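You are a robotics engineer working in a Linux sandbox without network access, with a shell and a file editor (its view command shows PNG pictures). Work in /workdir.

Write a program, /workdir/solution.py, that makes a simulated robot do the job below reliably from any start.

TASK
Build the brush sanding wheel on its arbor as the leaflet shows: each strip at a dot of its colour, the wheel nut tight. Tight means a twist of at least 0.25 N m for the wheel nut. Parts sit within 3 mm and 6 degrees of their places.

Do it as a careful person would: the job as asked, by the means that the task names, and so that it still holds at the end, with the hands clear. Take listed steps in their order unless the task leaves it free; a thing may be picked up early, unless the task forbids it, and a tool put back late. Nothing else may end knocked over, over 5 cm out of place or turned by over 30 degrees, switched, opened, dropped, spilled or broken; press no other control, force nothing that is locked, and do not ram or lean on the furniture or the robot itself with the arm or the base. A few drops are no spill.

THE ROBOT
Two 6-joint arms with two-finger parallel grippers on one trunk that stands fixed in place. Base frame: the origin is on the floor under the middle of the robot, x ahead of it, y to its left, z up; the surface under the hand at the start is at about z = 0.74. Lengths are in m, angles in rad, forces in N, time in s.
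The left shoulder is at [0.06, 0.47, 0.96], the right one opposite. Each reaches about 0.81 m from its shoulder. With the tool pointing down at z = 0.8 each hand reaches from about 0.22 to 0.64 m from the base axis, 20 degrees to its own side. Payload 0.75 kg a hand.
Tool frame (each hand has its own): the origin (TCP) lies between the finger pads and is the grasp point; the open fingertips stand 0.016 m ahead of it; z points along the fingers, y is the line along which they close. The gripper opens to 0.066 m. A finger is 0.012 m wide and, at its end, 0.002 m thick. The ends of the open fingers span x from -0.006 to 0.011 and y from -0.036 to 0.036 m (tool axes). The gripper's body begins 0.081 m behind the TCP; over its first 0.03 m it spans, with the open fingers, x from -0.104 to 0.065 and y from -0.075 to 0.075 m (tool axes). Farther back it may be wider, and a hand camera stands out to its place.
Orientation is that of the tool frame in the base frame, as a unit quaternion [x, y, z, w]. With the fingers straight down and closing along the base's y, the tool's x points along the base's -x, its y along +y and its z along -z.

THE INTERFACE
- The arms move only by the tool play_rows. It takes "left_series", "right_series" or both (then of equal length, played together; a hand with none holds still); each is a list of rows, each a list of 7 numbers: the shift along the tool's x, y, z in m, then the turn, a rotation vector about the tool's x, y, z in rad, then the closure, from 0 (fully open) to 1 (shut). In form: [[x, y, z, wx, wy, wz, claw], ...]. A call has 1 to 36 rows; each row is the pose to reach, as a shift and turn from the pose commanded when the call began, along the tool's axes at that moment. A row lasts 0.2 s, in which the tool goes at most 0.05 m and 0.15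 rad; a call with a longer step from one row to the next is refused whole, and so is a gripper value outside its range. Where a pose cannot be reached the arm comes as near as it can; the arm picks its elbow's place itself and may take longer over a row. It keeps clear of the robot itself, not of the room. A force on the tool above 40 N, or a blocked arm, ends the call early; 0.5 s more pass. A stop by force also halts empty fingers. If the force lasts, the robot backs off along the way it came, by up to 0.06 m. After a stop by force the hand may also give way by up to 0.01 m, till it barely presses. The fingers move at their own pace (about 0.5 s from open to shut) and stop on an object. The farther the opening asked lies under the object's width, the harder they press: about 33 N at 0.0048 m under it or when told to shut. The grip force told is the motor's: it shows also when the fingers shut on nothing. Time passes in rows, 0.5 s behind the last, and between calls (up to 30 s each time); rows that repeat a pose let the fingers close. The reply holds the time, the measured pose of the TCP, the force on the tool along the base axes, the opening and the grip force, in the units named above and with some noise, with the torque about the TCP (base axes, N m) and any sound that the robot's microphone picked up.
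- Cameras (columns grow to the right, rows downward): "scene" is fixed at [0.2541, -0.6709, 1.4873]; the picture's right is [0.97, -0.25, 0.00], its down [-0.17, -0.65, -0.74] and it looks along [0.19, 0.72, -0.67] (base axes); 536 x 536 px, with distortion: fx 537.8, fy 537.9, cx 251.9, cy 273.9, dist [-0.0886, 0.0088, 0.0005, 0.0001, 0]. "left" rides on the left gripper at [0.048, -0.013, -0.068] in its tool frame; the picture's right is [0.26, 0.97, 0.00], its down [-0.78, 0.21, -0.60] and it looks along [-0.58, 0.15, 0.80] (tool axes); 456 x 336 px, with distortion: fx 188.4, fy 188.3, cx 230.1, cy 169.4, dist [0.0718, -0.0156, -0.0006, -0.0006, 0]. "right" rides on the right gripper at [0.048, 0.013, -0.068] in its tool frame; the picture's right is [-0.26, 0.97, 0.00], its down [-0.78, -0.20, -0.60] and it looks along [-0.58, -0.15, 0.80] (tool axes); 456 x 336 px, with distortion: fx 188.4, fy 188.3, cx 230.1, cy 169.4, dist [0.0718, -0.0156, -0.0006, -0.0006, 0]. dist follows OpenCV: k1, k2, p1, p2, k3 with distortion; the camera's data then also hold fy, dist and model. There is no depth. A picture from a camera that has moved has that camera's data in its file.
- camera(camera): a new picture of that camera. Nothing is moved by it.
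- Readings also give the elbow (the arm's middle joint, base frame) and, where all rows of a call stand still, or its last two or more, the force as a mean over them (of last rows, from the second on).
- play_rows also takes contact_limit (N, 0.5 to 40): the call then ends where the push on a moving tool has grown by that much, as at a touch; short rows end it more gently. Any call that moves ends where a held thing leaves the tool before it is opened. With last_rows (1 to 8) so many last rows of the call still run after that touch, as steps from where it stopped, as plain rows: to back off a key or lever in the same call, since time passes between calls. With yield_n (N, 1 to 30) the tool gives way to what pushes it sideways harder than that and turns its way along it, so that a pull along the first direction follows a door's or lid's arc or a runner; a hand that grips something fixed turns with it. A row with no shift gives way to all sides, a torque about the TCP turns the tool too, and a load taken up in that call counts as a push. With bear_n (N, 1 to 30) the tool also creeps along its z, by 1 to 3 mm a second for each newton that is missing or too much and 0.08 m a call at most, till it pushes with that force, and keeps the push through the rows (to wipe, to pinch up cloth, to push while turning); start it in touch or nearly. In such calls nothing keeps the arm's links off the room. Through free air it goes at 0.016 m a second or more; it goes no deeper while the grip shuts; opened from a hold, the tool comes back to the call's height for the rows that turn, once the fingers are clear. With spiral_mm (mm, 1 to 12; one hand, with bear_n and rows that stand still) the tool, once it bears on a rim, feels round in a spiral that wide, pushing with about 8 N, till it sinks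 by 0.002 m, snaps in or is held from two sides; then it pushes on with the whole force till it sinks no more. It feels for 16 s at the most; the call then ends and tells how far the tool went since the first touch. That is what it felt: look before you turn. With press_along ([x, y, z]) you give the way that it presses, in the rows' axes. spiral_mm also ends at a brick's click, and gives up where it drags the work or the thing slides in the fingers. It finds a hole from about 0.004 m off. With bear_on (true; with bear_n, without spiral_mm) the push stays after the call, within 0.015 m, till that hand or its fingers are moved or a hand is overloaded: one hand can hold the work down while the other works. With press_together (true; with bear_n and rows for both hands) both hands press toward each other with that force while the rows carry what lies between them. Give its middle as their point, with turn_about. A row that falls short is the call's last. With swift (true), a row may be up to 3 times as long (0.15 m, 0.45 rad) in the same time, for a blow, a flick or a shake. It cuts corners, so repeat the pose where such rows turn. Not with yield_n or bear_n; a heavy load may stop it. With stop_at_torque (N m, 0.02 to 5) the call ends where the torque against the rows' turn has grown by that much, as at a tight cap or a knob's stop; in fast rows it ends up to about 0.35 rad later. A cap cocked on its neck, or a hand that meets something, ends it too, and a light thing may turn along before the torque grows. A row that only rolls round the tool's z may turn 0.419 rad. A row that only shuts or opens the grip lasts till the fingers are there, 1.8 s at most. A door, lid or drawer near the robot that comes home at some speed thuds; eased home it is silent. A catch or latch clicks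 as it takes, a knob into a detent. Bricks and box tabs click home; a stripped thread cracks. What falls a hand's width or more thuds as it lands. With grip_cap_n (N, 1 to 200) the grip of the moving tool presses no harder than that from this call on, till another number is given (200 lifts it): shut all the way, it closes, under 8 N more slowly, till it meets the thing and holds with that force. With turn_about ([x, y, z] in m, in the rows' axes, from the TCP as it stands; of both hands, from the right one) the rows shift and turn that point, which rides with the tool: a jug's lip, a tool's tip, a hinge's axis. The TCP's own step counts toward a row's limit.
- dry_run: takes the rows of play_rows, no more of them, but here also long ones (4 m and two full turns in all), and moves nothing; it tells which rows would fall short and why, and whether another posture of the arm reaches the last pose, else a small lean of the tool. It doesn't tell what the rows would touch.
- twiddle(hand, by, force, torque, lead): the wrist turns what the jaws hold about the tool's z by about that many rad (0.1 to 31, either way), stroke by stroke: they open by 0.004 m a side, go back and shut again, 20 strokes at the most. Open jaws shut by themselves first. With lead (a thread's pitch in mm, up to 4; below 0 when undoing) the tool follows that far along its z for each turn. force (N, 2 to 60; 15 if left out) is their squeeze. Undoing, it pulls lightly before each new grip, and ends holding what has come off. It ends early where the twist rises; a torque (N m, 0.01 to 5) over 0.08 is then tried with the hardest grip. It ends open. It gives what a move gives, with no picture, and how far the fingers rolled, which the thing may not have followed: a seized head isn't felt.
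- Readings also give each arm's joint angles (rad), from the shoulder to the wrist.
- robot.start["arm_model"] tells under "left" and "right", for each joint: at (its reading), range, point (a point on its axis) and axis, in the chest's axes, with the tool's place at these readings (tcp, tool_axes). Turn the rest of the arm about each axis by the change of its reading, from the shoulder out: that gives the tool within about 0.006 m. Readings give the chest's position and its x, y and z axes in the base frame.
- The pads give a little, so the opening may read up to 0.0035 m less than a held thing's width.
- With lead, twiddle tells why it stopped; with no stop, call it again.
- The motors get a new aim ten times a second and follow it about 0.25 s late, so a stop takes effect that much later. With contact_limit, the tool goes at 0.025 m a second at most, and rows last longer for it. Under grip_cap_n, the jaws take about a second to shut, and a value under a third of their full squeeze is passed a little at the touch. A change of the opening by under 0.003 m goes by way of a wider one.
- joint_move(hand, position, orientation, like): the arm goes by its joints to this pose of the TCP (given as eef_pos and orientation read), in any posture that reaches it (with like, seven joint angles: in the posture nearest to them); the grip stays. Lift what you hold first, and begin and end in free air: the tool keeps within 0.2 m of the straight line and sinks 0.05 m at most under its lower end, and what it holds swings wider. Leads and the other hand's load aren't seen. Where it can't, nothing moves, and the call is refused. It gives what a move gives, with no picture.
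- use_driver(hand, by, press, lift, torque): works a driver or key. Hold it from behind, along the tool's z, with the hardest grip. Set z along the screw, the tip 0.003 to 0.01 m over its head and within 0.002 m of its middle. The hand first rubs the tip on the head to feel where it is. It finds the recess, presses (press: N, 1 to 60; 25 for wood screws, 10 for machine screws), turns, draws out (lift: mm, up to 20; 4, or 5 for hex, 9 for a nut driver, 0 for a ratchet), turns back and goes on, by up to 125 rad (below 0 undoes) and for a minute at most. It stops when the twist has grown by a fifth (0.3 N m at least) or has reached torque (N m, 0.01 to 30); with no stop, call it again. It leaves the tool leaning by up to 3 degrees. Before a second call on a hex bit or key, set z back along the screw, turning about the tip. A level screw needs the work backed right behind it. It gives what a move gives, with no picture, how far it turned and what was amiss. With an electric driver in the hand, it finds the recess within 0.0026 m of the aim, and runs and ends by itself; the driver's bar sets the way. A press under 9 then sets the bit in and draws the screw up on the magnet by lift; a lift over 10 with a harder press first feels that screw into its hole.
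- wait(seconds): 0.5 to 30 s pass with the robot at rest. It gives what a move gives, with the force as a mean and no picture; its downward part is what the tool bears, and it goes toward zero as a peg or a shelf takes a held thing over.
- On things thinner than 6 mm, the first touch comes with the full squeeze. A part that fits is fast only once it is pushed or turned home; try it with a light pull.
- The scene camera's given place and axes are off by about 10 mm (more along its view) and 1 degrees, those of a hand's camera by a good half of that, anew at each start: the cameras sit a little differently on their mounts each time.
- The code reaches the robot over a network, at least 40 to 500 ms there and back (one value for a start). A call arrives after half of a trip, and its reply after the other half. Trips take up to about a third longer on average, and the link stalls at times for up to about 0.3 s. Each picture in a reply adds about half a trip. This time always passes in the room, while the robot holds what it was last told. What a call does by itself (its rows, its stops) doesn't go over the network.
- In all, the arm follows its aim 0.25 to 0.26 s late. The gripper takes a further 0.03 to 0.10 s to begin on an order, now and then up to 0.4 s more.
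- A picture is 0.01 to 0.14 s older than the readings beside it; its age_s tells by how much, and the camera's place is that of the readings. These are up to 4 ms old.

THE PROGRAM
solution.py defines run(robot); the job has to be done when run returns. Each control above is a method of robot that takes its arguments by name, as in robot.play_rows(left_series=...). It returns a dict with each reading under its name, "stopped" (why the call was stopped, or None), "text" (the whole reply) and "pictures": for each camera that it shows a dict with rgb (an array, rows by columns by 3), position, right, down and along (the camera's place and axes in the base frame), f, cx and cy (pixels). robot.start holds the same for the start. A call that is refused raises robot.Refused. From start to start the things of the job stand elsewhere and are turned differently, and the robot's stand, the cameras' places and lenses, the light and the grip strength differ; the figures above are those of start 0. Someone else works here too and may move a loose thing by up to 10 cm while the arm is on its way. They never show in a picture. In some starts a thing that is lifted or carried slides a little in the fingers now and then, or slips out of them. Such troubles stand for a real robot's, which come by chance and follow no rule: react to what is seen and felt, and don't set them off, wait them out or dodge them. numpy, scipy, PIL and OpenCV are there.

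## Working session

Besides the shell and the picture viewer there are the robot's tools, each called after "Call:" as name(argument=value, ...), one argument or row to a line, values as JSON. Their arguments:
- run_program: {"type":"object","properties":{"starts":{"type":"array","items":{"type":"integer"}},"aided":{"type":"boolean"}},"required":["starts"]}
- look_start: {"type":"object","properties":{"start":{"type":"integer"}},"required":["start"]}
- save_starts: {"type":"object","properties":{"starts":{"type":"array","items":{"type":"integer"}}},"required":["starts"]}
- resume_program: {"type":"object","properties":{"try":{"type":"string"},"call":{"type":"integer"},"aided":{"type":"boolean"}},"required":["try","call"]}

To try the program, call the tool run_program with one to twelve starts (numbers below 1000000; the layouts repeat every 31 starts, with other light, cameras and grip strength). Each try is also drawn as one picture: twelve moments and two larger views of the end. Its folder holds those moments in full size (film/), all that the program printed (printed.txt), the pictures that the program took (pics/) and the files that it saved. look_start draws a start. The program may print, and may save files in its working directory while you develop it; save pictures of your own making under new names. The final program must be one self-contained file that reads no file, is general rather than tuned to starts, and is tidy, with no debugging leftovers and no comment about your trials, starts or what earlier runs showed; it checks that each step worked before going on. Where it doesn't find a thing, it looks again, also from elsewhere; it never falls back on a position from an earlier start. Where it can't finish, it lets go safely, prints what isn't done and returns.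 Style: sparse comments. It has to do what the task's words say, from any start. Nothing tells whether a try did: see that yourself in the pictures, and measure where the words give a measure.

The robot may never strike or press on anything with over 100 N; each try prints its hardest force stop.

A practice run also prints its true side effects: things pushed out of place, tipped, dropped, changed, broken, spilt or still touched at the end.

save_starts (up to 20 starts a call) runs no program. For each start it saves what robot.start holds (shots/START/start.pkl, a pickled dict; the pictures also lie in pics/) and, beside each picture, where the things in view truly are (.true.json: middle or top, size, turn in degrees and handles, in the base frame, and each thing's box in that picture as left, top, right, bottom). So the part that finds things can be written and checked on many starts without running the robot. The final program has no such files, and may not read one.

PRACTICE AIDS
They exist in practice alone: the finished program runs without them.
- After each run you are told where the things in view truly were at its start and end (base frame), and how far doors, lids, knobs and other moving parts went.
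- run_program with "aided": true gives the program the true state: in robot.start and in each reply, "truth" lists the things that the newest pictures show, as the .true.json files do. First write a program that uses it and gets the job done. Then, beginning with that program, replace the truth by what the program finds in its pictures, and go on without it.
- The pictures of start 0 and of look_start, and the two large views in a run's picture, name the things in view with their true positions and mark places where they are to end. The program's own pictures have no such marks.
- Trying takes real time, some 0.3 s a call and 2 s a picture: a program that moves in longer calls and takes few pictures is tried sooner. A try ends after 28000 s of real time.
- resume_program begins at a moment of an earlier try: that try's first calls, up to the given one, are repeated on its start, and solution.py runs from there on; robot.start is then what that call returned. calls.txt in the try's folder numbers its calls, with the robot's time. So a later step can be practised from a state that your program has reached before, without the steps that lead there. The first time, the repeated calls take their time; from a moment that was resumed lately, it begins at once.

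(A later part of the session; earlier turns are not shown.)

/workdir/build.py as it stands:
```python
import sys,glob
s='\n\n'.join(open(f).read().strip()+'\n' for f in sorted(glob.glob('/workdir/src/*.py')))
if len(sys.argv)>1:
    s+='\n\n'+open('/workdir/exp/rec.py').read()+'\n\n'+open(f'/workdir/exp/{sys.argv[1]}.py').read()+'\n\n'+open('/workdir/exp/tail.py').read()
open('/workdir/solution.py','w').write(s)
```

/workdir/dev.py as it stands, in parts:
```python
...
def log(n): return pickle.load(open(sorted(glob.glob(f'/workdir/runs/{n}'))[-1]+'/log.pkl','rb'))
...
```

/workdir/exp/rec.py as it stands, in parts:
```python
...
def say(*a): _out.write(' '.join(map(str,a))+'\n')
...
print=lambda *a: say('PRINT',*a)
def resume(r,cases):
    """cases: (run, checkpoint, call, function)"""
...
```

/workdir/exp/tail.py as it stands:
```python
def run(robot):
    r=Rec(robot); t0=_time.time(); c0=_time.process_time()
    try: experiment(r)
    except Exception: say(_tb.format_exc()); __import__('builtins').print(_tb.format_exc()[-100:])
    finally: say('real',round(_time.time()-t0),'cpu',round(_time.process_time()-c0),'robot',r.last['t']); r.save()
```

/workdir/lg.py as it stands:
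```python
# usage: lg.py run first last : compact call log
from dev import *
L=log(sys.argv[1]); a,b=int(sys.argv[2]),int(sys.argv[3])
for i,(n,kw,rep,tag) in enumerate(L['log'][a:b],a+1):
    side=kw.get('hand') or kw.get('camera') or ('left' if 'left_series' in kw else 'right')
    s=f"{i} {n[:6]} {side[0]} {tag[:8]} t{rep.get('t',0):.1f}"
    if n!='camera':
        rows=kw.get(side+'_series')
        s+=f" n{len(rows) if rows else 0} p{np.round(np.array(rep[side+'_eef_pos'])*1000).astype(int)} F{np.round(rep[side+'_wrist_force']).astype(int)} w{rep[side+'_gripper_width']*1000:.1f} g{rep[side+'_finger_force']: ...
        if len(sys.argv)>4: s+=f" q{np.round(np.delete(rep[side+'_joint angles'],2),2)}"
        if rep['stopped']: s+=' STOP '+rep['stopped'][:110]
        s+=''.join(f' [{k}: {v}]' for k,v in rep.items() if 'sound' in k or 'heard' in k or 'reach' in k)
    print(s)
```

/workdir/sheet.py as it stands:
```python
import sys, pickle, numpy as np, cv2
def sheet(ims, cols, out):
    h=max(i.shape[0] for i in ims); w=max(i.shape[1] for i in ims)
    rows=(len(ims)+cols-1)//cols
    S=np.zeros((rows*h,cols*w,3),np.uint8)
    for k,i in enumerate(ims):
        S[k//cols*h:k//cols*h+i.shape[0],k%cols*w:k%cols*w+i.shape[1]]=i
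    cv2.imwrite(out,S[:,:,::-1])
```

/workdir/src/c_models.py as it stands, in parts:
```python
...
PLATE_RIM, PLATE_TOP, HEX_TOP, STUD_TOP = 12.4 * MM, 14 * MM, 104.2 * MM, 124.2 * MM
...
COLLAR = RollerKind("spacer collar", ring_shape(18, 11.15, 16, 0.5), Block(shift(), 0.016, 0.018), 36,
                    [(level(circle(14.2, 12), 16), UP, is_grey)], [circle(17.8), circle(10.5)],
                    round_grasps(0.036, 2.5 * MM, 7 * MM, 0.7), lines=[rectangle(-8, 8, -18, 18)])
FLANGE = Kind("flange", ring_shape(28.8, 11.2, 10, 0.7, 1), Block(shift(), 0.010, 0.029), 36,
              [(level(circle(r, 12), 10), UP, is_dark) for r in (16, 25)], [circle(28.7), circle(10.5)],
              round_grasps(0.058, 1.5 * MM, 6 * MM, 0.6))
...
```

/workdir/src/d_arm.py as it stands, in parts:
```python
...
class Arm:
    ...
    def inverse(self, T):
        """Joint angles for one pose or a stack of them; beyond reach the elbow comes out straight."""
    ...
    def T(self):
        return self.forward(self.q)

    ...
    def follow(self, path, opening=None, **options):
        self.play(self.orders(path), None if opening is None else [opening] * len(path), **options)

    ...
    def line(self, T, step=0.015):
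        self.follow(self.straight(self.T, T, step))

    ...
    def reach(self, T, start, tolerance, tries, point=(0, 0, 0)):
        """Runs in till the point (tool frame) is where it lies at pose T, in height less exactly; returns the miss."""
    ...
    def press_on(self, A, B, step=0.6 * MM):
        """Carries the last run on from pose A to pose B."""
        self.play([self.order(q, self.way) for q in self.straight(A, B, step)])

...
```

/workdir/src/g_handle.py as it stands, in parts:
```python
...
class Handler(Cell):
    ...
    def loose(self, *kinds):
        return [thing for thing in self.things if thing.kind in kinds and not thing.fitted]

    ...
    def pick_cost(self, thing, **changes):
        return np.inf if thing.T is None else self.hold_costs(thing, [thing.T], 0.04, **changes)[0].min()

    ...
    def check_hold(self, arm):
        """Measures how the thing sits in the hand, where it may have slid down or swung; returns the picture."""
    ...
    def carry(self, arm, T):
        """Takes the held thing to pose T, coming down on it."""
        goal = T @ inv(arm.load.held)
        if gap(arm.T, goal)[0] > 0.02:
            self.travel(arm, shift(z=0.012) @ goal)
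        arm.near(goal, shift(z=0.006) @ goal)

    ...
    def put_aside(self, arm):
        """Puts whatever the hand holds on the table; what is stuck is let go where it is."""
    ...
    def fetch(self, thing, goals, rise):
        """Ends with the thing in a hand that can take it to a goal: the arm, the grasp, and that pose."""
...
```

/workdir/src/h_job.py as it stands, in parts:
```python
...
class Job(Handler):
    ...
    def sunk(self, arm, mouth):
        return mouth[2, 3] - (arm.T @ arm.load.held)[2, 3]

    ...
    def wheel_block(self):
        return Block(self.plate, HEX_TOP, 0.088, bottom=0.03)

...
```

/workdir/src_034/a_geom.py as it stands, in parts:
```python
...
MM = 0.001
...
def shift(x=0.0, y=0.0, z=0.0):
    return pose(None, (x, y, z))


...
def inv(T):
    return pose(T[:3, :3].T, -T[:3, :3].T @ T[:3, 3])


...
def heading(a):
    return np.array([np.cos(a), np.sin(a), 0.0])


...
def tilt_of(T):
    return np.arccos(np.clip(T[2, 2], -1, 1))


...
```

```bash
cd /workdir && sed -n 1,105p runs/039_start2007/out.txt | grep -v ">sunk\|check_hold\|get_at" | cut -c1-130 | awk '/miss/{m=$0; next} {if(m){print m; m=""} print}' | sed 's/^ *//' | paste -sd'|'; cat > tr.py <<'E'
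# usage: tr.py run name [first last]: true place of things by picture, printed when it changes
from dev import *
L=log(sys.argv[1]); last={}
a,b=(int(sys.argv[3]),int(sys.argv[4])) if len(sys.argv)>4 else (0,9999)
seen=[]
for n,p in enumerate(L['pics']):
    for t in p['truth'] or []:
        if 'centre' in t and any(k in t['name'] for k in sys.argv[2].split(',')):
            c=np.array(t['centre'])
            if all(nm!=t['name'] or np.abs(c-s).max()>0.0025 for nm,s in seen):
                seen.append((t['name'],c))
                if a<=p['call']<=b: print(f"#{n}@{p['call']}",p['tag'][:5],t['name'][:9],(c*1000).round().astype(int),t.get('tilt'),end=' | ')
E
python3 tr.py 039_start2007 hub,collar,flange,nut 0 330
```

```text
== checkpoint stock call 68 t 99.6|hub [545.6 -123.3 738.6 -20]|wheel nut [428.7 -77.5 739.7 42]|flange [490.4 161.6 739.4 -0]|flange [419.3 -1.3 739.0 0]|spacer collar [617.5 -68.2 738.3 -0]|rack [576.9 307.0 740.0 6]|rack [511.3 -300.1 740.0 13]|plate [575.2 36.0 739.9 0] [array([ 10.6,   1.1,   0.3, -51.7,   4.4,  25.9]), array([ 22.5,   2.8,   0.8, -40.2, -34.1,   0.2])]|>attempt spacer collar . . @68 t100|>slide_on spacer collar @68 t100|>make_room spacer collar @68 t100|>move_aside hub . @68 t100|>route hub . 0.04 @68 t100|= (0.0472 right g(29,30) [0.0 0.0 0.0 180] [370.0 -160.0 740.0 60] 4)|>pick right hub g(29,30) [0.0 0.0 0.0 180] @68 t100|see#32 hub 0.02 433 [ -3.1  -6.2   0.2   0.7  -4.2 -11.1]|! Lost the hub is not where it was|! Lost the hub is not where it was|! Lost the hub is not where it was|! Lost the hub is not where it was|! Lost the hub is not where it was|PRINT Trying again: the hub is not where it was.|>slide_on spacer collar @72 t144|>search spacer collar @72 t144|>spot . spacer collar @78 t151|spotted 3 (array([618. , -69.4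, 747.6]), 'up', array([ 0.,  0., 10.]), 'x', array([10., -0.,  0.]))|= True|>route spacer collar . 0.1352 @78 t151|= (5.226 right g(0,40) [0.0 0.0 0.0 -140] [330.0 -60.0 740.0 180] None)|>pick right spacer collar g(0,40) [0.0 0.0 0.0 -140] @78 t151|see#36 spacer collar 0.81 97 [-0.7  0.4 -1.3 -4.3 -9.2  0. ]|miss [ 9.  19.3 46.1]|! Failed the hand is held up on its way to the spacer collar|! Failed the hand is held up on its way to the spacer collar|PRINT Trying again: the hand is held up on its way to the spacer collar.|>slide_on spacer collar @83 t164|>search spacer collar @83 t164|>spot . spacer collar @89 t172|spotted 3 (array([618.5, -69.5, 746.9]), 'up', array([ 0.,  0., 10.]), 'x', array([10., -0.,  0.]))|= True|>route spacer collar . 0.1352 @89 t172|= (5.753 right g(0,50) [0.0 0.0 0.0 -120] [330.0 -60.0 740.0 -90] None)|>pick right spacer collar g(0,50) [0.0 0.0 0.0 -120] @89 t172|see#40 spacer collar 0.73 94 [-1.2 -0.1 -0.9 -6.2 -1.6  0. ]|miss [13.4  6.5 40.2]|! Failed the hand is held up on its way to the spacer collar|! Failed the hand is held up on its way to the spacer collar|PRINT Trying again: the hand is held up on its way to the spacer collar.|>slide_on spacer collar @94 t186|>search spacer collar @94 t186|>spot . spacer collar @100 t196|spotted 3 (array([618.1, -69.6, 747.7]), 'up', array([ 0.,  0., 10.]), 'x', array([10.,  0.,  0.]))|= True|>route spacer collar . 0.1352 @100 t196|= (5.525 right g(0,45) [0.0 0.0 0.0 -170] [330.0 -60.0 740.0 -80] None)|>pick right spacer collar g(0,45) [0.0 0.0 0.0 -170] @100 t196|see#44 spacer collar 0.78 93 [-0.7 -1.7 -1.1 -2.1 -5.5 -0. ]|miss [-0.7  0.8  0.9]|>set_down right [330.0 -60.0 740.0 -80] 0.058 @108 t221|held#45 2 best 0.84 [-0.4  0.   0.6 -0.4 -5.6 -0. ]|miss [4.1 0.7 0.8]|>route spacer collar . 0.1352 @117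 t248|= (1.547 left g(0,40) [0.0 0.0 0.0 160] [575.2 36.0 753.9 120] 0)|>pick left spacer collar g(0,40) [0.0 0.0 0.0 160] @117 t248|see#46 spacer collar 0.82 95 [ 0.4 -0.3 -1.   0.5 -4.3 -0. ]|miss [ 0.   1.2 -1.5]|held#47 2 best 0.81 [ 0.1 -0.1 -0.7 -8.7  0.6  0. ]|>enter left [575.2 36.0 844.1 120] 0.0007 True @130 t284|miss [0.3 0.8 0. ]|= 0.004939|= 0.008156|= True|>is_seated spacer collar @139 t316|see#48 spacer collar 0.77 95 [-0.5 -0.  -0.5  1.5  7.5 -0.1]|= True|== checkpoint s1 call 140 t 315.8|>attempt flange . . @140 t316|>slide_on flange @140 t316|>route flange . 0.1192 @140 t316|= (1.3 left g(0,35) [0.0 0.0 0.0 160] [575.2 36.0 769.9 140] 0)|>pick left flange g(0,35) [0.0 0.0 0.0 160] @140 t316|see#49 flange 0.82 92 [ 1.1  0.   0.1  3.7 -3.1 -0. ]|miss [ 0.  -1.5  2.2]|held#50 1 best 0.81 [ 0.2 -0.1 -0.8  1.9 -1.1  0. ]|>enter left [575.2 36.0 844.1 140] 0.0007 True @150 t340
#0@4  spacer co [618 -74 748] 0 | #0@4  flange [491 158 745] 0 | #0@4  flange [418  -4 745] 0 | #0@4  slotted h [ 544 -127  770] 0 | #32@72 pick slotted h [ 625 -133  770] 0 | #36@81 pick slotted h [ 628 -130  770] 0 | #37@85 searc slotted h [ 623 -141  770] 0 | #40@92 pick slotted h [ 626 -137  774] 9 | #41@96 searc slotted h [ 617 -170  770] 0 | #45@111 check spacer co [336 -63 771] 0 | #45@111 check slotted h [ 643 -139  769] 90 | #46@121 pick spacer co [333 -63 748] 0 | #47@129 check spacer co [573  31 878] 1 | #48@140 is_se spacer co [575  31 762] 0 | #50@149 check flange [574  31 875] 0 | #51@157 check flange [576  31 860] 0 | #57@195 check flange [574  34 856] 3 | #60@223 pick flange [370  15 745] 0 | #61@229 check flange [574  32 878] 0 | #64@254 is_se flange [575  32 775] 0 | #65@257 searc wheel nut [427 -80 752] 0 | #69@272 check slotted h [ 365 -166  788] 90 | #70@281 pick slotted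 h [ 368 -161  769] 90 | #75@296 check slotted h [375  19 791] 1 | #76@306 pick slotted h [372  18 770] 0 | #77@312 check slotted h [576  34 900] 1 | #78@321 is_se slotted h [575  32 810] 0 | 
```

```bash
cd /workdir && sed -n 104,245p runs/039_start2007/out.txt | grep -v ">sunk\|check_hold\|get_at\|False" | cut -c1-130 | awk '/miss/{m=$0; next} {if(m){print m; m=""} print}' | sed 's/^ *//; s/0.0007 True//' | uniq | paste -sd'|'; python3 lg.py 039_start2007 149 172 | cut -c1-70 | sed 's/play_r l //; s/w5.*//' | paste -sd'|'
```

```text
held#50 1 best 0.81 [ 0.2 -0.1 -0.8  1.9 -1.1  0. ]|>enter left [575.2 36.0 844.1 140]  @150 t340|miss [-0.6  0.9 -1.1]|= 0.000141|held#51 1 best 0.76 [ 0.   0.1 -0.   2.8 -1.2  0. ]|>enter left [575.2 36.0 844.1 140]  @158 t365|miss [-0.   0.1  0.1]|= 0.0007041|held#52 1 best 0.74 [ 0.   0.   0.  -0.5  0.5  0. ]|>enter left [574.5 36.7 844.1 140]  @165 t385|miss [-0.2 -0.2  0.5]|= 0.001068|held#53 1 best 0.73 [ 0.   0.  -0.   0.5 -0.8  0. ]|>enter left [576.0 35.4 844.1 140]  @171 t400|miss [ 0.9 -0.8  2.7]|= 0.001918|held#54 7 best 0.78 [   0.8   -0.     0.7   -2.4 -127.4    1.1]|>enter left [574.6 35.3 844.1 140]  @179 t425|miss [-0.2  0.4 -0.1]|= 0.0006065|held#55 1 best 0.81 [-0.1 -0.   0.  -2.8 11.3 -0. ]|>enter left [575.9 36.8 844.1 140]  @185 t441|miss [ 0.2 -0.5  0.6]|= 0.001814|held#56 1 best 0.81 [-0.1 -0.  -0.  -0.4  0.8 -0. ]|>enter left [573.4 35.9 844.1 140]  @190 t452|miss [ 0.1 -0.2  0.8]|= 0.002388|= 0.005076|held#57 7 best 0.80 [-1.3 -0.  -0.5 -0.7 58.1  0. ]|>enter left [575.4 34.2 844.1 140]  @196 t466|miss [-0.   0.6 -0.4]|= 0.001537|held#58 7 best 0.80 [  0.7   0.1   0.4   1.2 -73.1  -0. ]|>enter left [577.0 36.2 844.1 140]  @201 t477|miss [ 0.2 -0.   0.3]|= -0.0007194|held#59 1 best 0.84 [  0.1   0.    0.   -0.4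 -12.9   0. ]|>enter left [575.1 37.8 844.1 140]  @206 t488|miss [ 0.5 -0.3  0.7]|= 0.001021|! Failed the flange does not go onto the arbor|PRINT Trying again: the flange does not go onto the arbor.|>put_aside left @212 t512|>lift_out left @212 t512|= True|>set_down left [370.0 20.0 740.0 70] 0.066 @213 t514|miss [0.5 0.2 0.5]|>slide_on flange @220 t532|>route flange . 0.1192 @220 t532|= (1.119 left g(0,35) [0.0 0.0 0.0 0] [575.2 36.0 769.9 140] 0)|>pick left flange g(0,35) [0.0 0.0 0.0 0] @220 t532|see#60 flange 0.78 92 [-0.4  0.8 -1.4 -1.3 -2.9 -0. ]|miss [0.9 0.8 0.6]|held#61 1 best 0.74 [ 1.  -0.  -0.2 -2.8 -5.4  0. ]|>enter left [575.2 36.0 844.1 140]  @230 t551|miss [ 0.1  0.5 -0.5]|= 0.001376|held#62 1 best 0.78 [  0.2  -0.    0.2  -1.  -27.4   0. ]|>enter left [575.2 36.0 844.1 140]  @238 t576|miss [-0.  -0.6  1.3]|= 0.001039|held#63 1 best 0.74 [ 0.  -0.  -0.   0.1 -1.1 -0. ]|>enter left [574.5 36.7 844.1 140]  @244 t592
150 slide_on t340.3 n4 p[579  37 881] F[-4  4  2] |151 enter t344.7 n19 p[578  36 872] F[-5  4  2] |152 enter t349.1 n19 p[578  35 875] F[ 2 -2  3] |153 enter t353.5 n19 p[577  36 870] F[ 5 -3  2] |154 enter t357.9 n19 p[576  36 872] F[-9  7  2] |155 enter t361.4 n15 p[578  35 869] F[0 1 5] |156 slide_on t363.8 n9 p[578  35 879] F[ 3 -2  4] |157 camera l check_ho t0.0|158 slide_on t364.7 n1 p[577  36 878] F[ 15 -12  -5] |159 enter t369.1 n19 p[576  36 871] F[-14  12   0] |160 enter t373.5 n19 p[577  35 874] F[-2  2  3] |161 enter t377.9 n19 p[576  36 873] F[-6  6  3] |162 enter t381.5 n15 p[577  35 869] F[-3  2  4] |163 slide_on t383.6 n8 p[576  37 878] F[-7  6  3] |164 camera l check_ho t0.0|165 slide_on t384.6 n1 p[576  36 880] F[-10   8  -2] |166 enter t388.9 n19 p[577  35 874] F[ 2 -3  3] |167 enter t393.3 n19 p[576  36 874] F[-6  5  3] |168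 enter t396.9 n15 p[576  35 868] F[1 0 4] |169 slide_on t399.3 n9 p[578  36 879] F[-1  1  4] |170 camera l check_ho t0.0|171 slide_on t400.2 n1 p[576  37 877] F[-3  4 -4] |172 enter t404.6 n19 p[576  36 871] F[-8  8  1] 
```

```bash
cd /workdir && cat > exp/e11.py <<'E'
def ring(kind):
  def f(job):
    thing=max(job.loose(kind), key=lambda t: job.pick_cost(t, added=[job.wheel_block()]))
    seat=job.plate@shift(z=job.stack)
    arm,grasp,seat=job.fetch(thing,[seat],STUD_TOP-job.stack+0.025)
    mouth=shift(z=HEX_TOP-job.stack)@seat
    job.carry(arm,shift(z=STUD_TOP-HEX_TOP+0.008)@mouth); thing.goal=seat
    for d in [(0,0),(2,0),(-2,0),(0,2),(0,-2),(0,0),(1.5,1.5),(-1.5,1.5),(1.5,-1.5),(-1.5,-1.5),(0,0),(1,0),(-1,0),(0,1),(0,-1)]:
        job.check_hold(arm); tilt=tilt_of(arm.grasp.T@thing.held)
        arm.line(shift(z=0.012)@mouth@inv(thing.held),0.004)
        m=shift(*np.array(d)*MM)@mouth; goal=m@inv(thing.held)
        where=lambda:((arm.T@thing.held)[:3,3]-mouth[:3,3])*1000
        arm.reach(shift(z=0.004)@goal,shift(z=0.01)@goal,0.7*MM,3,thing.held[:3,3])
        arm.press_on(shift(z=0.004)@goal,shift(z=-0.0045)@goal); out=[where()]
        if job.sunk(arm,mouth)<0.003:
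            t=np.arange(1,37)/36
            poses=np.array([shift(*(0.003*min(1.3*k,1,8*(1-k))*heading(5*np.pi*k))[:2],-0.0055)@goal for k in t])
            arm.follow(list(arm.inverse(poses))); out.append(where())
        say('RES',d,'tilt %.2f'%tilt,*out)
        job.carry(arm,shift(z=0.008)@mouth)
    job.put_aside(arm)
  return f
def experiment(r):
    resume(r,[('039_start2007','s1',0,ring(FLANGE)),('035_start1008','f15',0,ring(FLANGE)),('039_start2010','stock',0,ring(COLLAR))])
E
python3 build.py e11; grep -h "checkpoint stock" runs/039_start2010/out.txt
```

```text
== checkpoint stock call 68 t 135.3
```

Call:
resume_program(
  try="039_start2007",
  call=140,
)

```text
start 2007: the program ran to its end; ended at 743 s after 130 calls; force stops 0; side effects: none; picture: runs/040_start2007/film.png
truly, at the start (base frame, m): spacer collar middle [0.618, -0.074, 0.748], turned -100.0 degrees; flange middle [0.491, 0.158, 0.745], turned 146.0 degrees; flange middle [0.418, -0.004, 0.745], turned 170.0 degrees; slotted hub middle [0.544, -0.127, 0.77], turned -111.0 degrees; coarse brush strip middle [0.478, 0.292, 0.778], turned -84.0 degrees; coarse brush strip middle [0.518, 0.296, 0.778], turned -84.0 degrees; coarse brush strip middle [0.557, 0.3, 0.778], turned -84.0 degrees; coarse brush strip middle [0.597, 0.304, 0.778], turned -84.0 degrees; coarse brush strip middle [0.637, 0.308, 0.778], turned -84.0 degrees; coarse brush strip middle [0.677, 0.312, 0.778], turned -84.0 degrees; fine brush strip middle [0.411, -0.325, 0.778], turned -78.0 degrees; fine brush strip middle [0.45, -0.317, 0.778], turned -78.0 degrees; fine brush strip middle [0.489, -0.308, 0.778], turned -78.0 degrees; fine brush strip middle [0.528, -0.3, 0.778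], turned -78.0 degrees; fine brush strip middle [0.568, -0.291, 0.778], turned -78.0 degrees; fine brush strip middle [0.607, -0.283, 0.778], turned -78.0 degrees
truly, at the end (base frame, m): spacer collar middle [0.575, 0.031, 0.762], turned 31.0 degrees; flange middle [0.491, 0.158, 0.745], turned 146.0 degrees; flange middle [0.367, 0.016, 0.745], turned 170.0 degrees; slotted hub middle [0.643, -0.139, 0.769], turned 40.0 degrees; coarse brush strip middle [0.478, 0.292, 0.778], turned -84.0 degrees; coarse brush strip middle [0.518, 0.296, 0.778], turned -84.0 degrees; coarse brush strip middle [0.557, 0.3, 0.778], turned -84.0 degrees; coarse brush strip middle [0.597, 0.304, 0.778], turned -84.0 degrees; coarse brush strip middle [0.637, 0.308, 0.778], turned -84.0 degrees; coarse brush strip middle [0.677, 0.312, 0.778], turned -84.0 degrees; fine brush strip middle [0.411, -0.325, 0.778], turned -78.0 degrees; fine brush strip middle [0.45, -0.317, 0.778], turned -78.0 degrees; fine brush strip middle [0.489, -0.308, 0.778], turned -78.0 degrees; fine brush strip middle [0.528, -0.3, 0.778], turned -78.0 degrees; fine brush strip middle [0.568, -0.291, 0.778], turned -78.0 degrees; fine brush strip middle [0.607, -0.283, 0.778], turned -78.0 degrees
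```

```bash
cd /workdir && grep "RES\|Error\|Stopped\|Lost" runs/040_*/out.txt | cut -c1-150
```

```text
RES (0, 0) tilt 0.01 [ 1.3 -0.5 -1.6] [-0.1  0.5 -3.7]
RES (2, 0) tilt 0.10 [ 2.4 -0.8  0. ] [ 0.7  0.2 -8.5]
RES (-2, 0) tilt 0.21 [-0.3  0.6 -1.2] [-0.   0.5 -3.3]
RES (0, 2) tilt 0.19 [ 0.2  0.9 -2.5] [ 0.   0.6 -3.3]
RES (0, -2) tilt 0.16 [ 1.  -2.1  0.7] [ 0.8  0.  -6.6]
RES (0, 0) tilt 0.30 [-0.  -0.1 -3.2]
RES (1.5, 1.5) tilt 0.28 [ 0.9  0.4 -4.5]
RES (-1.5, 1.5) tilt 0.27 [-0.4  0.6 -0.8] [-0.1  0.5 -1. ]
RES (1.5, -1.5) tilt 0.27 [ 2.6 -1.2 -1.7] [ 1.5 -0.6 -7.7]
RES (-1.5, -1.5) tilt 0.48 [ 1.  -0.6 -0.2] [ 0.6 -0.4  0.1]
RES (0, 0) tilt 0.48 [ 1.  -0.9 -0.4] [ 1.2 -0.9 -0.6]
RES (1, 0) tilt 0.48 [ 1.5 -1.  -2.1] [ 1.4 -0.9 -1.1]
RES (-1, 0) tilt 0.51 [ 0.4  0.  -1.7] [-0.6  1.  -0.3]
RES (0, 1) tilt 0.51 [ 0.   0.5 -2.5] [ 0.4  0.4 -3. ]
RES (0, -1) tilt 0.50 [ 0.4 -1.2 -2.3] [ 0.  -1.5 -2.7]
```

```bash
cd /workdir && cat > cut.sh <<'E'
sed -n $2,$3p runs/$1/out.txt | grep -v ">sunk\|check_hold\|get_at\|= False\|= True" | cut -c1-130 | awk '/miss \[/{m=$0; next} {if(m){print m; m=""} print}' | sed 's/^ *//; s/0.0007 True//; s/\[0.0 0.0 0.0 //g; s/, .up.*//' | uniq | paste -sd'|'
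E
sh cut.sh 039_start2007 742 815; python3 tr.py 039_start2007 fine 700 830; echo; echo; sh cut.sh 039_start2008 556 590;  python3 tr.py 039_start2008 flange 0 830; echo; echo; sh cut.sh 039_start2011 472 500;  python3 tr.py 039_start2011 flange 0 830
```

```text
>slot_state fine strip hub @706 t1916|see#140 wheel 0.86 221 [ -0.5   0.9  -0.1   1.8   2.5 -10.4]|= (True False)|== checkpoint f14 call 707 t 1915.5|>attempt fine strip . . @707 t1916|>slot_in fine strip hub 0 @707 t1916|>route fine strip . 0.07 @707 t1916|= (10.09 right g(-90,25) 0] [344.8 20.0 740.0 0] None)|>pick right fine strip g(-90,25) 0] @707 t1916|see#141 fine strip 0.91 294 [ 0.1 -1.3 -2.   1.9 23.1 20.1]|miss [-0.7 -0.5 -1.5]|>set_down right [344.8 20.0 740.0 0] 0.066 @714 t1940|held#142 3 best 0.91 [  0.6   0.1  -6.6  -1.  -13.8  -3.5]|miss [1.8 1.9 1.9]|>route fine strip . 0.07 @723 t1962|= (7.958 left g(180,50) 0] [597.3 36.2 814.9 0] 0)|>pick left fine strip g(180,50) 0] @723 t1962|see#143 fine strip 0.63 156 [-16.8  -1.2  -1.5   3.4  -3.   41.8]|see#144 fine strip 0.49 261 [-11.5  -1.    6.3   6.1  11.2 -15.8]|! Lost the fine strip is not where it was|PRINT Trying again: the fine strip is not where it was.|>slot_in fine strip hub 0 @729 t1985|>search fine strip @729 t1985|>spot . fine strip @736 t2002|spotted 3 (array([372.3,  20.9, 768.6])|>route fine strip . 0.07 @736 t2002|= (9.958 left g(180,50) 0] [597.3 36.2 814.9 0] 0)|>pick left fine strip g(180,50) 0] @736 t2002|see#148 fine strip 0.74 165 [-10.1  -0.6   0.3   2.9  -4.8  23.1]|see#149 fine strip 0.61 169 [-9.5 -0.9  4.3  3.2  5.  13.3]|see#150 fine strip 0.53 257 [-11.2  -0.8   3.1   7.6   7.  -11.6]|miss [ 0.6 -0.4  1.3]|! Lost the grip missed the fine strip|PRINT Trying again: the grip missed the fine strip.|>slot_in fine strip hub 0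 @748 t2038|>search fine strip @748 t2038|>spot . fine strip @755 t2055|spotted 3 (array([371.8,  20.5, 770.3])|>route fine strip . 0.07 @755 t2055|= (9.958 left g(180,50) 0] [597.3 36.2 814.9 0] 0)|>pick left fine strip g(180,50) 0] @755 t2055|see#154 fine strip 0.70 169 [-5.4 -0.1  0.3 -1.4 10.3  1.6]|miss [-0.   0.9 -0.6]|held#155 3 best 0.60 [ 0.4 -0.5 -3.6  0.8  0.7 12.3]|see#155 wheel 0.95 130 [ -0.1  -0.3  -0.5  -3.9   1.2 -12.9]|held#156 3 best 0.70 [ 0.  -0.   0.1  0.3  2.4  5.7]|see#156 wheel 0.00 0 [-0. -0. -0. -0. -0. -0.]|>enter left [597.4 35.8 839.4 -0] 0.0007 @769 t2095|miss [0.2 0.2 1.4]|= 0.005713|= 0.01071|= -0.01163|>is_caught left [597.3 35.7 814.4 -0] @774 t2113|>slot_state fine strip hub @778 t2121|see#157 wheel 0.57 69 [ -0.5  -0.5  -0.5  -1.1   1.  -19.9]
#140@707 slot_ fine brus [552  73 810] 1 | #142@717 check fine brus [370  20 788] 1 | #155@765 check fine brus [559  32 901] 5 | #156@769 check fine brus [627  34 874] 5 | #157@779 slot_ fine brus [622  31 810] 0 | 

>slot_state fine strip hub @526 t1421|see#111 wheel 0.90 221 [-0.8  0.4 -0.5 -0.5  6.1  1.3]|= (True False)|== checkpoint f15 call 527 t 1420.7|>attempt flange . . @527 t1421|>slide_on flange @527 t1421|>route flange . 0.0492 @527 t1421|= (1.244 left g(0,30) 40] [527.7 24.2 840.2 129] 0)|>pick left flange g(0,30) 40] @527 t1421|see#112 flange 0.80 94 [  1.1  -2.3  -1.3   0.7 -12.    0. ]|miss [10.   1.2  8.7]|! Failed the hand is held up on its way to the flange|PRINT Trying again: the hand is held up on its way to the flange.|>slide_on flange @533 t1440|>search flange @533 t1440|>spot . flange @539 t1458|spotted 3 (array([248.5, 287.5, 745.3])|>route flange . 0.0492 @539 t1458|= (1.267 left g(0,30) 80] [527.7 24.2 840.2 129] 0)|>pick left flange g(0,30) 80] @539 t1458|see#116 flange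 0.85 95 [  0.1  -2.3  -2.1   1.3 -13.3  -0. ]|miss [ 0.9 -0.2  0.7]|held#117 1 best 0.72 [ 0.2  0.1  0.1  1.8 -4.2  0. ]|>enter left [527.7 24.2 844.4 129]  @550 t1493|miss [-0.4 -0.4  0.5]|= 0.001516
#0@4  flange [244 291 745] 0 | #0@4  flange [522 -79 745] 0 | #35@92 pick flange [579 -75 745] 0 | #40@107 check flange [523  32 874] 0 | #41@116 is_se flange [525  32 775] 0 | #117@549 check flange [527  32 880] 0 | #118@555 check flange [525  31 859] 2 | #120@574 is_se flange [525  32 845] 0 | 

== checkpoint f15 call 449 t 1259.2|>attempt flange . . @449 t1259|>slide_on flange @449 t1259|>route flange . 0.0492 @449 t1259|= (1.265 left g(0,35) 40] [524.2 31.2 840.4 110] 0)|>pick left flange g(0,35) 40] @449 t1259|see#97 flange 0.75 91 [-0.3 -0.9  0.2  3.7  0.5  0. ]|miss [ 1.2 -0.9  0.4]|! Lost the grip missed the flange|PRINT Trying again: the grip missed the flange.|>slide_on flange @457 t1285|>search flange @457 t1285|>spot . flange @464 t1306|spotted 3 (array([401.6,  59.4, 744.1])|>route flange . 0.0492 @464 t1306|= (1.207 left g(0,35) 170] [524.2 31.2 840.4 110] 0)|>pick left flange g(0,35) 170] @464 t1306|see#101 flange 0.74 91 [ 0.5  1.9  0.3  1.6 -4.7  0. ]|miss [-0.2  0.3 -0. ]|held#102 1 best 0.82 [ 0.6 -0.1  0.3  1.8 -4.3 -0. ]|>enter left [524.2 31.2 844.6 110]  @475 t1343
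#0@4  flange [352 110 745] 0 | #0@4  flange [548 -97 745] 0 | #36@97 check flange [525  30 877] 0 | #37@108 is_se flange [525  32 775] 0 | #98@459 searc flange [402  59 745] 0 | #103@485 is_se flange [525  32 845] 0 | 
```

```bash
cd /workdir && ls && wc -l src/*.py && cat build.py && cat ed1.py
```

```text
__pycache__
ana.py
ar.py
ar2.py
ar3.py
build.py
common.py
cut.sh
dev.py
ed1.py
ed2.py
ed3.py
ed4.py
exp
fv.py
ih.py
ih2.py
ik_id.py
kin.py
lay.py
lg.py
m35.py
m36.py
m36b.py
m37.py
m38.py
m39.py
m40.py
m41.py
m42.py
m43.py
m44.py
m45.py
m46.py
m47.py
meas1.py
meas10.py
meas11.py
meas12.py
meas13.py
meas14.py
meas15.py
meas16.py
meas17.py
meas18.py
meas19.py
meas2.py
meas20.py
meas21.py
meas22.py
meas23.py
meas24.py
meas25.py
meas26.py
meas27.py
meas28.py
meas29.py
meas3.py
meas30.py
meas31.py
meas32.py
meas33.py
meas34.py
meas4.py
meas5.py
meas6.py
meas7.py
meas8.py
meas9.py
mock.py
mock2.py
mot0.py
mv.py
nv.py
pics
pk.py
plot.py
ridge.npy
rk.py
runs
sh.py
sheet.py
shots
show.py
solution.py
solution_034.py
src
src_020
src_021
src_033
src_034
start0
summ.py
t.py
tr.py
v
   121 src/a_geom.py
   222 src/b_edges.py
   303 src/c_models.py
   245 src/d_arm.py
   345 src/e_find.py
   160 src/f_cell.py
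   305 src/g_handle.py
   330 src/h_job.py
     9 src/i_run.py
  2040 total
import sys,glob
s='\n\n'.join(open(f).read().strip()+'\n' for f in sorted(glob.glob('/workdir/src/*.py')))
if len(sys.argv)>1:
    s+='\n\n'+open('/workdir/exp/rec.py').read()+'\n\n'+open(f'/workdir/exp/{sys.argv[1]}.py').read()+'\n\n'+open('/workdir/exp/tail.py').read()
open('/workdir/solution.py','w').write(s)
import re
def sub(f,a,b,n=1):
    s=open('src/'+f).read(); assert s.count(a)>=1,(f,a); assert n!=1 or s.count(a)==1,(f,a,s.count(a)); open('src/'+f,'w').write(s.replace(a,b))
```

```bash
cd /workdir && cat src/g_handle.py
```

```text
# ---------------------------------------------------------------- finding and handling loose things

STAND_OFF = 0.04
REGRASP_COST = 2.0


class Handler(Cell):
    """Finds loose things, and brings them to where they are wanted, changing the hold on the table if need be."""

    def take_stock(self):
        for tries_left in (2, 1, 0):
            try:
                return self.list_things(self.survey())
            except Failed as trouble:
                if not tries_left:
                    raise
                print(f"Looking again: {trouble}.")

    def list_things(self, views):
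        self.things = [Thing(kind) for kind in (HUB, NUT, FLANGE, FLANGE, COLLAR)]
        for thing in self.things:
            thing.T = self.spot_round(views, thing.kind, [0])[1]
        racks = find_racks(views)[:2]
        if len({kind for _, kind in racks}) < 2:
            raise Failed("the racks of strips are not found")
        for T, kind in racks:
            rack = Thing(RACK, T)
            self.things.append(rack)
            for pocket in POCKETS:
                self.things.append(Thing(kind, T @ pocket))
                self.things[-1].rack = rack
        self.unknown = []

    def loose(self, *kinds):
        return [thing for thing in self.things if thing.kind in kinds and not thing.fitted]

    def spot_round(self, views, kind, floors):
        """The score and pose of the surest upright thing on one of these levels that is not a known one."""
        others = self.blocks(*self.unknown)
        found = [(score, T) for floor in floors for score, T in find_round(views, kind, TABLE + floor)
                 if score > 0.5 and min(block.distance(apply(T, kind.middle)) for block in others) > 0.003]
        return max(found, key=lambda option: option[0], default=(0, None))

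    def follow_rack(self, views, rack):
        """Takes up a shift of a rack, with the strips in it."""
        parts = [rack] + [thing for thing in self.things if thing.rack is rack and thing.T is not None]
        moves = [np.eye(4)] + [T @ inv(rack.T) for T, _ in find_racks(views) if gap(T, rack.T)[0] < 0.13]
        scores = [np.mean([painted(views, part.kind, move @ part.T) for part in parts]) for move in moves]
        if max(scores) > scores[0] + 0.25:
            for part in parts:
                part.T = moves[np.argmax(scores)] @ part.T

    def spot(self, views, thing):
        """Gives the thing its pose in these views, if they show it."""
        kind = thing.kind
        if kind in (COARSE, FINE):
            if thing.rack:
                self.follow_rack(views, thing.rack)
            alike = [other.block() for other in self.things if other.T is not None and other.kind in (kind, HUB)]
            guesses = find_strip(views, kind, alike + self.arbor + [self.leaflet], self.blocks(*self.unknown)[1:])
            score, T = confirm([self.cover(view) for view in views], kind, guesses)
        else:
            heights = np.arange(self.stack, STUD_TOP, 0.007) if kind is not NUT else ()
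            score, T = confirm(views, kind, [self.plate @ shift(z=height) for height in heights])
            if score < 0.55:
                score, T = self.spot_round(views, kind, [0, PLATE_RIM, RACK.block.top] + [self.stack] * (self.stack > 0.09))
            if T is None and isinstance(kind, RollerKind):
                guesses = find_toppled(views, kind, self.blocks(*self.unknown))
                score, T = confirm([self.cover(view) for view in views], kind, guesses)
        thing.T = T if score > 0.4 else None
        return thing.T is not None

    def search(self, thing):
        """Looks for a thing round its last place, then all over the table."""
        views, centre = [], thing.last_place
        self.unknown = [Block(shift(z=TABLE), 0.075, half=(2, 2))]
        try:
            if centre is not None:
                views = self.look_round(centre)
            if not (views and self.spot(views, thing)) and not self.spot(views + self.overview(), thing):
                raise Failed(f"the {thing.kind.name} is not found")
            found = thing.T
            if centre is None or np.linalg.norm((found[:3, 3] - centre)[:2]) > 0.12:
                thing.lose()
                if not self.spot(self.look_round(found[:3, 3]), thing):
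                    thing.T = found
        finally:
            self.unknown = []

    def look_round(self, place):
        return [self.look_at(np.r_[place[:2], TABLE + 0.02], 0.23, None, bearing, slant)
                for bearing, slant in ((np.pi, 0.2), (np.pi / 2, 0.6), (-np.pi / 2, 0.6))]

    def hold_costs(self, thing, places, rise, grasps=None, ignored=(), added=()):
        """For each place, arm and grasp: the cost of the best turn of the thing, and which turn that is."""
        kind, blocks, grasps = thing.kind, self.blocks(thing, *ignored) + list(added), grasps or thing.grasps()
        turned = (np.array(places)[:, None] @ kind.turns).reshape(-1, 4, 4)
        cost = np.full((len(turned), 2, len(grasps)), np.inf)
        for (a, arm), (g, grasp) in itertools.product(enumerate(self.arms), enumerate(grasps)):
            T = turned @ grasp.T
            lifted = shift(z=rise) @ T
            slack = np.min([arm.slack(P) for P in (T, T @ shift(z=-STAND_OFF - 0.015), lifted)], 0)
            k = np.flatnonzero(slack > -0.05)
            if len(k):
                free = np.min([room(grasp.opening, P, blocks) for P in (T[k], T[k] @ shift(z=-STAND_OFF))], 0)
                strain = 4 * np.maximum(0.3 - slack[k], 0) + (slack[k] < 0.04) * (3 - 30 * slack[k])
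                strain += 12 * (kind is HUB) * np.maximum(STRETCHED - arm.inverse(lifted[k])[:, 2], 0)
                squeeze = 150 * np.maximum(0.005 - free, 0) + 1500 * np.maximum(-free, 0)
                failures = sum(np.linalg.norm((T[k] - B) @ [0, 0, -0.1, 1], axis=1) < 0.03 for B in self.barred)
                cost[k, a, g] = np.where(free < -0.004, np.inf, grasp.cost + strain + squeeze + 2 * failures)
        cost = cost.reshape(len(places), len(kind.turns), 2, -1)
        return cost.min(1), cost.argmin(1)

    def pick_cost(self, thing, **changes):
        return np.inf if thing.T is None else self.hold_costs(thing, [thing.T], 0.04, **changes)[0].min()

    def stations(self, thing, shunned=(), lying=False):
        """Free places on the table at which the thing may be put down, and how tight each is."""
        spots = np.array([(x, y, TABLE) for x in np.arange(0.33, 0.5, 0.02) for y in np.arange(-0.3, 0.33, 0.02)])
        free = np.min([block.distance(spots + 0.005 * UP) for block in self.blocks(thing) + list(shunned)], 0)
        chosen = []
        for k in np.argsort(-np.minimum(free, 0.075) + 0.02 * np.abs(spots[:, 1]) + 0.05 * np.abs(spots[:, 0] - 0.37)):
            if len(chosen) < 8 and all(np.linalg.norm(spots[k] - spots[j]) > 0.07 for j in chosen):
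                chosen.append(k)
        ways = [turn(yaw) @ thing.kind.rests[0] for yaw in np.arange(0, 359 / len(thing.kind.turns), 15) * DEG]
        ways += [turn(yaw) @ rest for rest in thing.kind.rests[1:] for yaw in np.arange(0, 359, 45) * DEG if lying]
        return ([shift(*spots[k]) @ way for k in chosen for way in ways],
                np.repeat(np.where(free[chosen] > 0.04, 40 * np.maximum(0.075 - free[chosen], 0), np.inf), len(ways)))

    def route(self, thing, goals, rise):
        """The next move: cost, arm, grasp, turn at the pick, where the thing goes, and which goal that is, if any."""
        pick, pick_turn = self.hold_costs(thing, [thing.T], 0.04)
        put, put_turn = self.hold_costs(thing, goals, rise)
        put[:, :, len(thing.kind.grasps):] = np.inf
        places = list(goals)
        if thing.fallen() or not (pick + put).min() < pick.min() + put.min() + REGRASP_COST:
            stations, tight = self.stations(thing, lying=thing.fallen())
            at, at_turn = self.hold_costs(thing, stations, 0.04)
            onward = np.where([T[2, 2] > 0.9 for T in stations], (at + put.min(0)).min((1, 2)), np.inf)
            for _ in range(3):
                via = at + (onward + REGRASP_COST + tight)[:, None, None]
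                onward = np.minimum(onward, (at + via.min(0)).min((1, 2)))
            put = np.r_[put + (np.inf if thing.fallen() else 0), via]
            places, put_turn = places + stations, np.r_[put_turn, at_turn]
        n, a, g = np.unravel_index((pick + put).argmin(), put.shape)
        turns = thing.kind.turns
        return ((pick + put)[n, a, g], self.arms[a], thing.grasps()[g], turns[pick_turn[0, a, g]],
                places[n] @ turns[put_turn[n, a, g]], n if n < len(goals) else None)

    def move_aside(self, thing, shunned):
        """Stands a part at a free place away from the shunned block; tells whether there was a way."""
        stations, tight = self.stations(thing, [shunned])
        places = [place for place, cost in zip(stations, tight) if cost <= tight.min() + 0.5]
        cost, arm, grasp, turned, target, _ = self.route(thing, places, 0.04)
        if np.isfinite(cost):
            self.pick(arm, thing, grasp, turned)
            self.set_down(arm, target, grasp.opening)
        return np.isfinite(cost)

    def make_room(self, thing):
        """Stands a part aside that keeps the hands from this thing; tells whether there was one."""
        hard = self.pick_cost(thing)
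        parts = [part for part in self.loose(COLLAR, FLANGE, HUB, NUT, COARSE, FINE) if part is not thing and part.T is not None]
        near = sorted(parts, key=lambda part: gap(part.T, thing.T)[0])[:5]
        options = [(self.pick_cost(thing, ignored=group) + 2 * REGRASP_COST * size, group[0])
                   for size in (1, 2) for group in itertools.combinations(near, size)]
        return any(cost < hard and self.move_aside(other, Block(shift(*thing.T[:2, 3], TABLE), 0.1, 0.12))
                   for cost, other in sorted(options, key=lambda option: option[0]))

    def get_at(self, thing):
        """Finds a thing, and clears away what hems it in."""
        if thing.T is None:
            self.search(thing)
        for _ in range(3):
            if self.pick_cost(thing) < 5 or not self.make_room(thing):
                break

    def pick(self, arm, thing, grasp, turned):
        kind, T = thing.kind, thing.T @ turned
        self.barred.append(T @ grasp.T)
        self.travel(arm, T @ grasp.T @ shift(z=-STAND_OFF - 0.012), grasp.opening)
        for _ in range(3):
            ready = T @ grasp.T @ shift(z=-STAND_OFF)
            arm.near(ready, ready @ shift(z=-0.008))
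            fit = sight(self.cover(arm.look(), thing), kind, T, rest_sigma(kind, T, 0.008, 0.12), 0.015, count=3)
            if fit.score < (0.42 if kind.round else 0.5):
                thing.lose()
                raise Lost(f"the {kind.name} is not where it was")
            (far, angle), T = gap(T, fit.world), kind.settled(fit.world)
            thing.T = T
            if far < 0.008 and angle < 0.12:
                break
        goal = self.barred[-1] = T @ grasp.T
        miss = arm.reach(goal, goal @ shift(z=-0.03), 0, 1)
        if gap(arm.T, goal)[0] > HELD_UP:
            arm.line(ready, 0.008)
            raise Failed(f"the hand is held up on its way to the {kind.name}")
        if miss > 1.6 * MM:
            arm.reach(goal, goal @ shift(z=-0.008), 1.6 * MM, 2)
        if grasp.press:
            arm.press_on(goal, shift(z=-grasp.press) @ goal)
        thing.held = inv(arm.T) @ T
        thing.held[1, 3] = inv(grasp.T)[1, 3]
        if abs(arm.grip(0) - grasp.width) > 0.004:
            self.let_go(arm, grasp.opening)
            thing.lose()
            raise Lost(f"the grip missed the {kind.name}")
        self.barred.pop()
        arm.load, arm.grasp, thing.T, thing.rack = thing, grasp, None, None
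        arm.line(shift(z=0.04) @ arm.T, 0.008)

    def let_go(self, arm, opening):
        width = arm.width
        if arm.load:
            arm.release()
        arm.grip(*(min(width + more, opening) for more in (0.004, 0.008)), opening)
        with contextlib.suppress(Stopped):
            arm.line(arm.T @ shift(z=-STAND_OFF), 0.01)

    def check_hold(self, arm):
        """Measures how the thing sits in the hand, where it may have slid down or swung; returns the picture."""
        thing, view, options = arm.load, arm.look(), []
        kind, edge_on, expected = thing.kind, arm.grasp.width < 0.012, view.tool @ thing.held
        sigma = np.array([0.004] * 3 + [0.04, 0.04, 0.002 if kind.round else 0.04]) * (0.25 if edge_on else 1)
        drops = [drop for drop in (0, 0.006, 0.012) if drop < kind.block.top / 2]
        yaws = (0, -0.15, 0.15, -0.3, 0.3) if kind is NUT else (0,)
        for swings in ((0,), (-0.12, 0.12, -0.25, 0.25, -0.42, 0.42)):
            for swing, drop, yaw in itertools.product(swings, drops, yaws):
                swung = view.tool @ pose(rot_y(swing), (0, 0, 0.009)) @ shift(z=-0.009) @ thing.held
                guess = shift(z=-drop) @ swung @ turn(yaw)
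                fit = sight(view, kind, guess, sigma, 0.002 if edge_on else 0.005, count=2, coloured=False)
                options.append((fit.score - 0.3 * tilt_of(inv(expected) @ fit.world) - 3 * drop - 0.05 * (swing != 0), fit))
            merit, best = max(options, key=lambda option: option[0])
            if edge_on or merit > 0.72:
                break
        if best.score < (0.25 if edge_on else 0.42):
            raise Lost(f"the {kind.name} sits askew in the hand")
        thing.held = inv(view.tool) @ best.world
        return view

    def check_square(self, arm):
        """As check_hold, for a thing that must not have swung in the fingers."""
        self.check_hold(arm)
        if tilt_of(arm.grasp.T @ arm.load.held) > 0.16:
            raise Lost(f"the {arm.load.kind.name} has swung in the fingers")

    def carry(self, arm, T):
        """Takes the held thing to pose T, coming down on it."""
        goal = T @ inv(arm.load.held)
        if gap(arm.T, goal)[0] > 0.02:
            self.travel(arm, shift(z=0.012) @ goal)
        arm.near(goal, shift(z=0.006) @ goal)

    def set_down(self, arm, T, opening, look=True):
        thing = arm.load
        self.carry(arm, shift(z=0.022) @ T)
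        if look:
            self.check_hold(arm)
        goal = T @ inv(thing.held)
        arm.line(shift(z=0.012) @ goal, 0.005)
        arm.reach(shift(z=0.004) @ goal, shift(z=0.01) @ goal, 2 * MM, 2)
        arm.press_on(shift(z=0.004) @ goal, shift(z=-0.004) @ goal)
        self.let_go(arm, opening)
        thing.T = shift(*(apply(thing.T, thing.kind.middle) - apply(T, thing.kind.middle))[:2]) @ T

    def lift_out(self, arm):
        """Lifts the held thing over the arbor's height; tells whether it came along."""
        start = arm.T
        lack = TABLE + STUD_TOP + 0.01 - (start @ arm.load.held)[2, 3]
        if lack < 0.004:
            return True
        rise = np.clip(lack, 0.02, 0.12)
        with contextlib.suppress(Stopped):
            arm.line(shift(z=rise) @ start, 0.004)
        return arm.T[2, 3] - start[2, 3] > 0.4 * rise

    def put_aside(self, arm):
        """Puts whatever the hand holds on the table; what is stuck is let go where it is."""
        thing, grasp = arm.load, Grasp(UP, 0, 0, arm.grasp.width)
        if not self.lift_out(arm):
            return self.let_go(arm, grasp.opening)
        thing.goal = None
        stations, tight = self.stations(thing, lying=arm.grasp not in thing.kind.grasps)
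        measured = thing.held
        for share in (0, 0.5, 1):
            thing.held = blend(measured, inv(arm.grasp.T), share)
            grasp.T = shift(z=0.002) @ inv(thing.held)
            cost, best_turn = (a[:, self.arms.index(arm), 0] for a in self.hold_costs(thing, stations, 0.04, [grasp]))
            n = (cost + np.minimum(tight, 10)).argmin()
            if np.isfinite(cost[n]):
                break
        self.set_down(arm, stations[n] @ thing.kind.turns[best_turn[n]], grasp.opening, look=False)

    def fetch(self, thing, goals, rise):
        """Ends with the thing in a hand that can take it to a goal: the arm, the grasp, and that pose."""
        for _ in range(6):
            self.get_at(thing)
            cost, arm, grasp, turned, target, number = self.route(thing, goals, rise)
            if not np.isfinite(cost):
                raise Failed(f"no hold takes the {thing.kind.name} to its place")
            self.pick(arm, thing, grasp, turned)
            if number is not None:
                return arm, grasp, target
            self.set_down(arm, target, grasp.opening)
        raise Failed(f"the {thing.kind.name} does not get into a fit hold")
```

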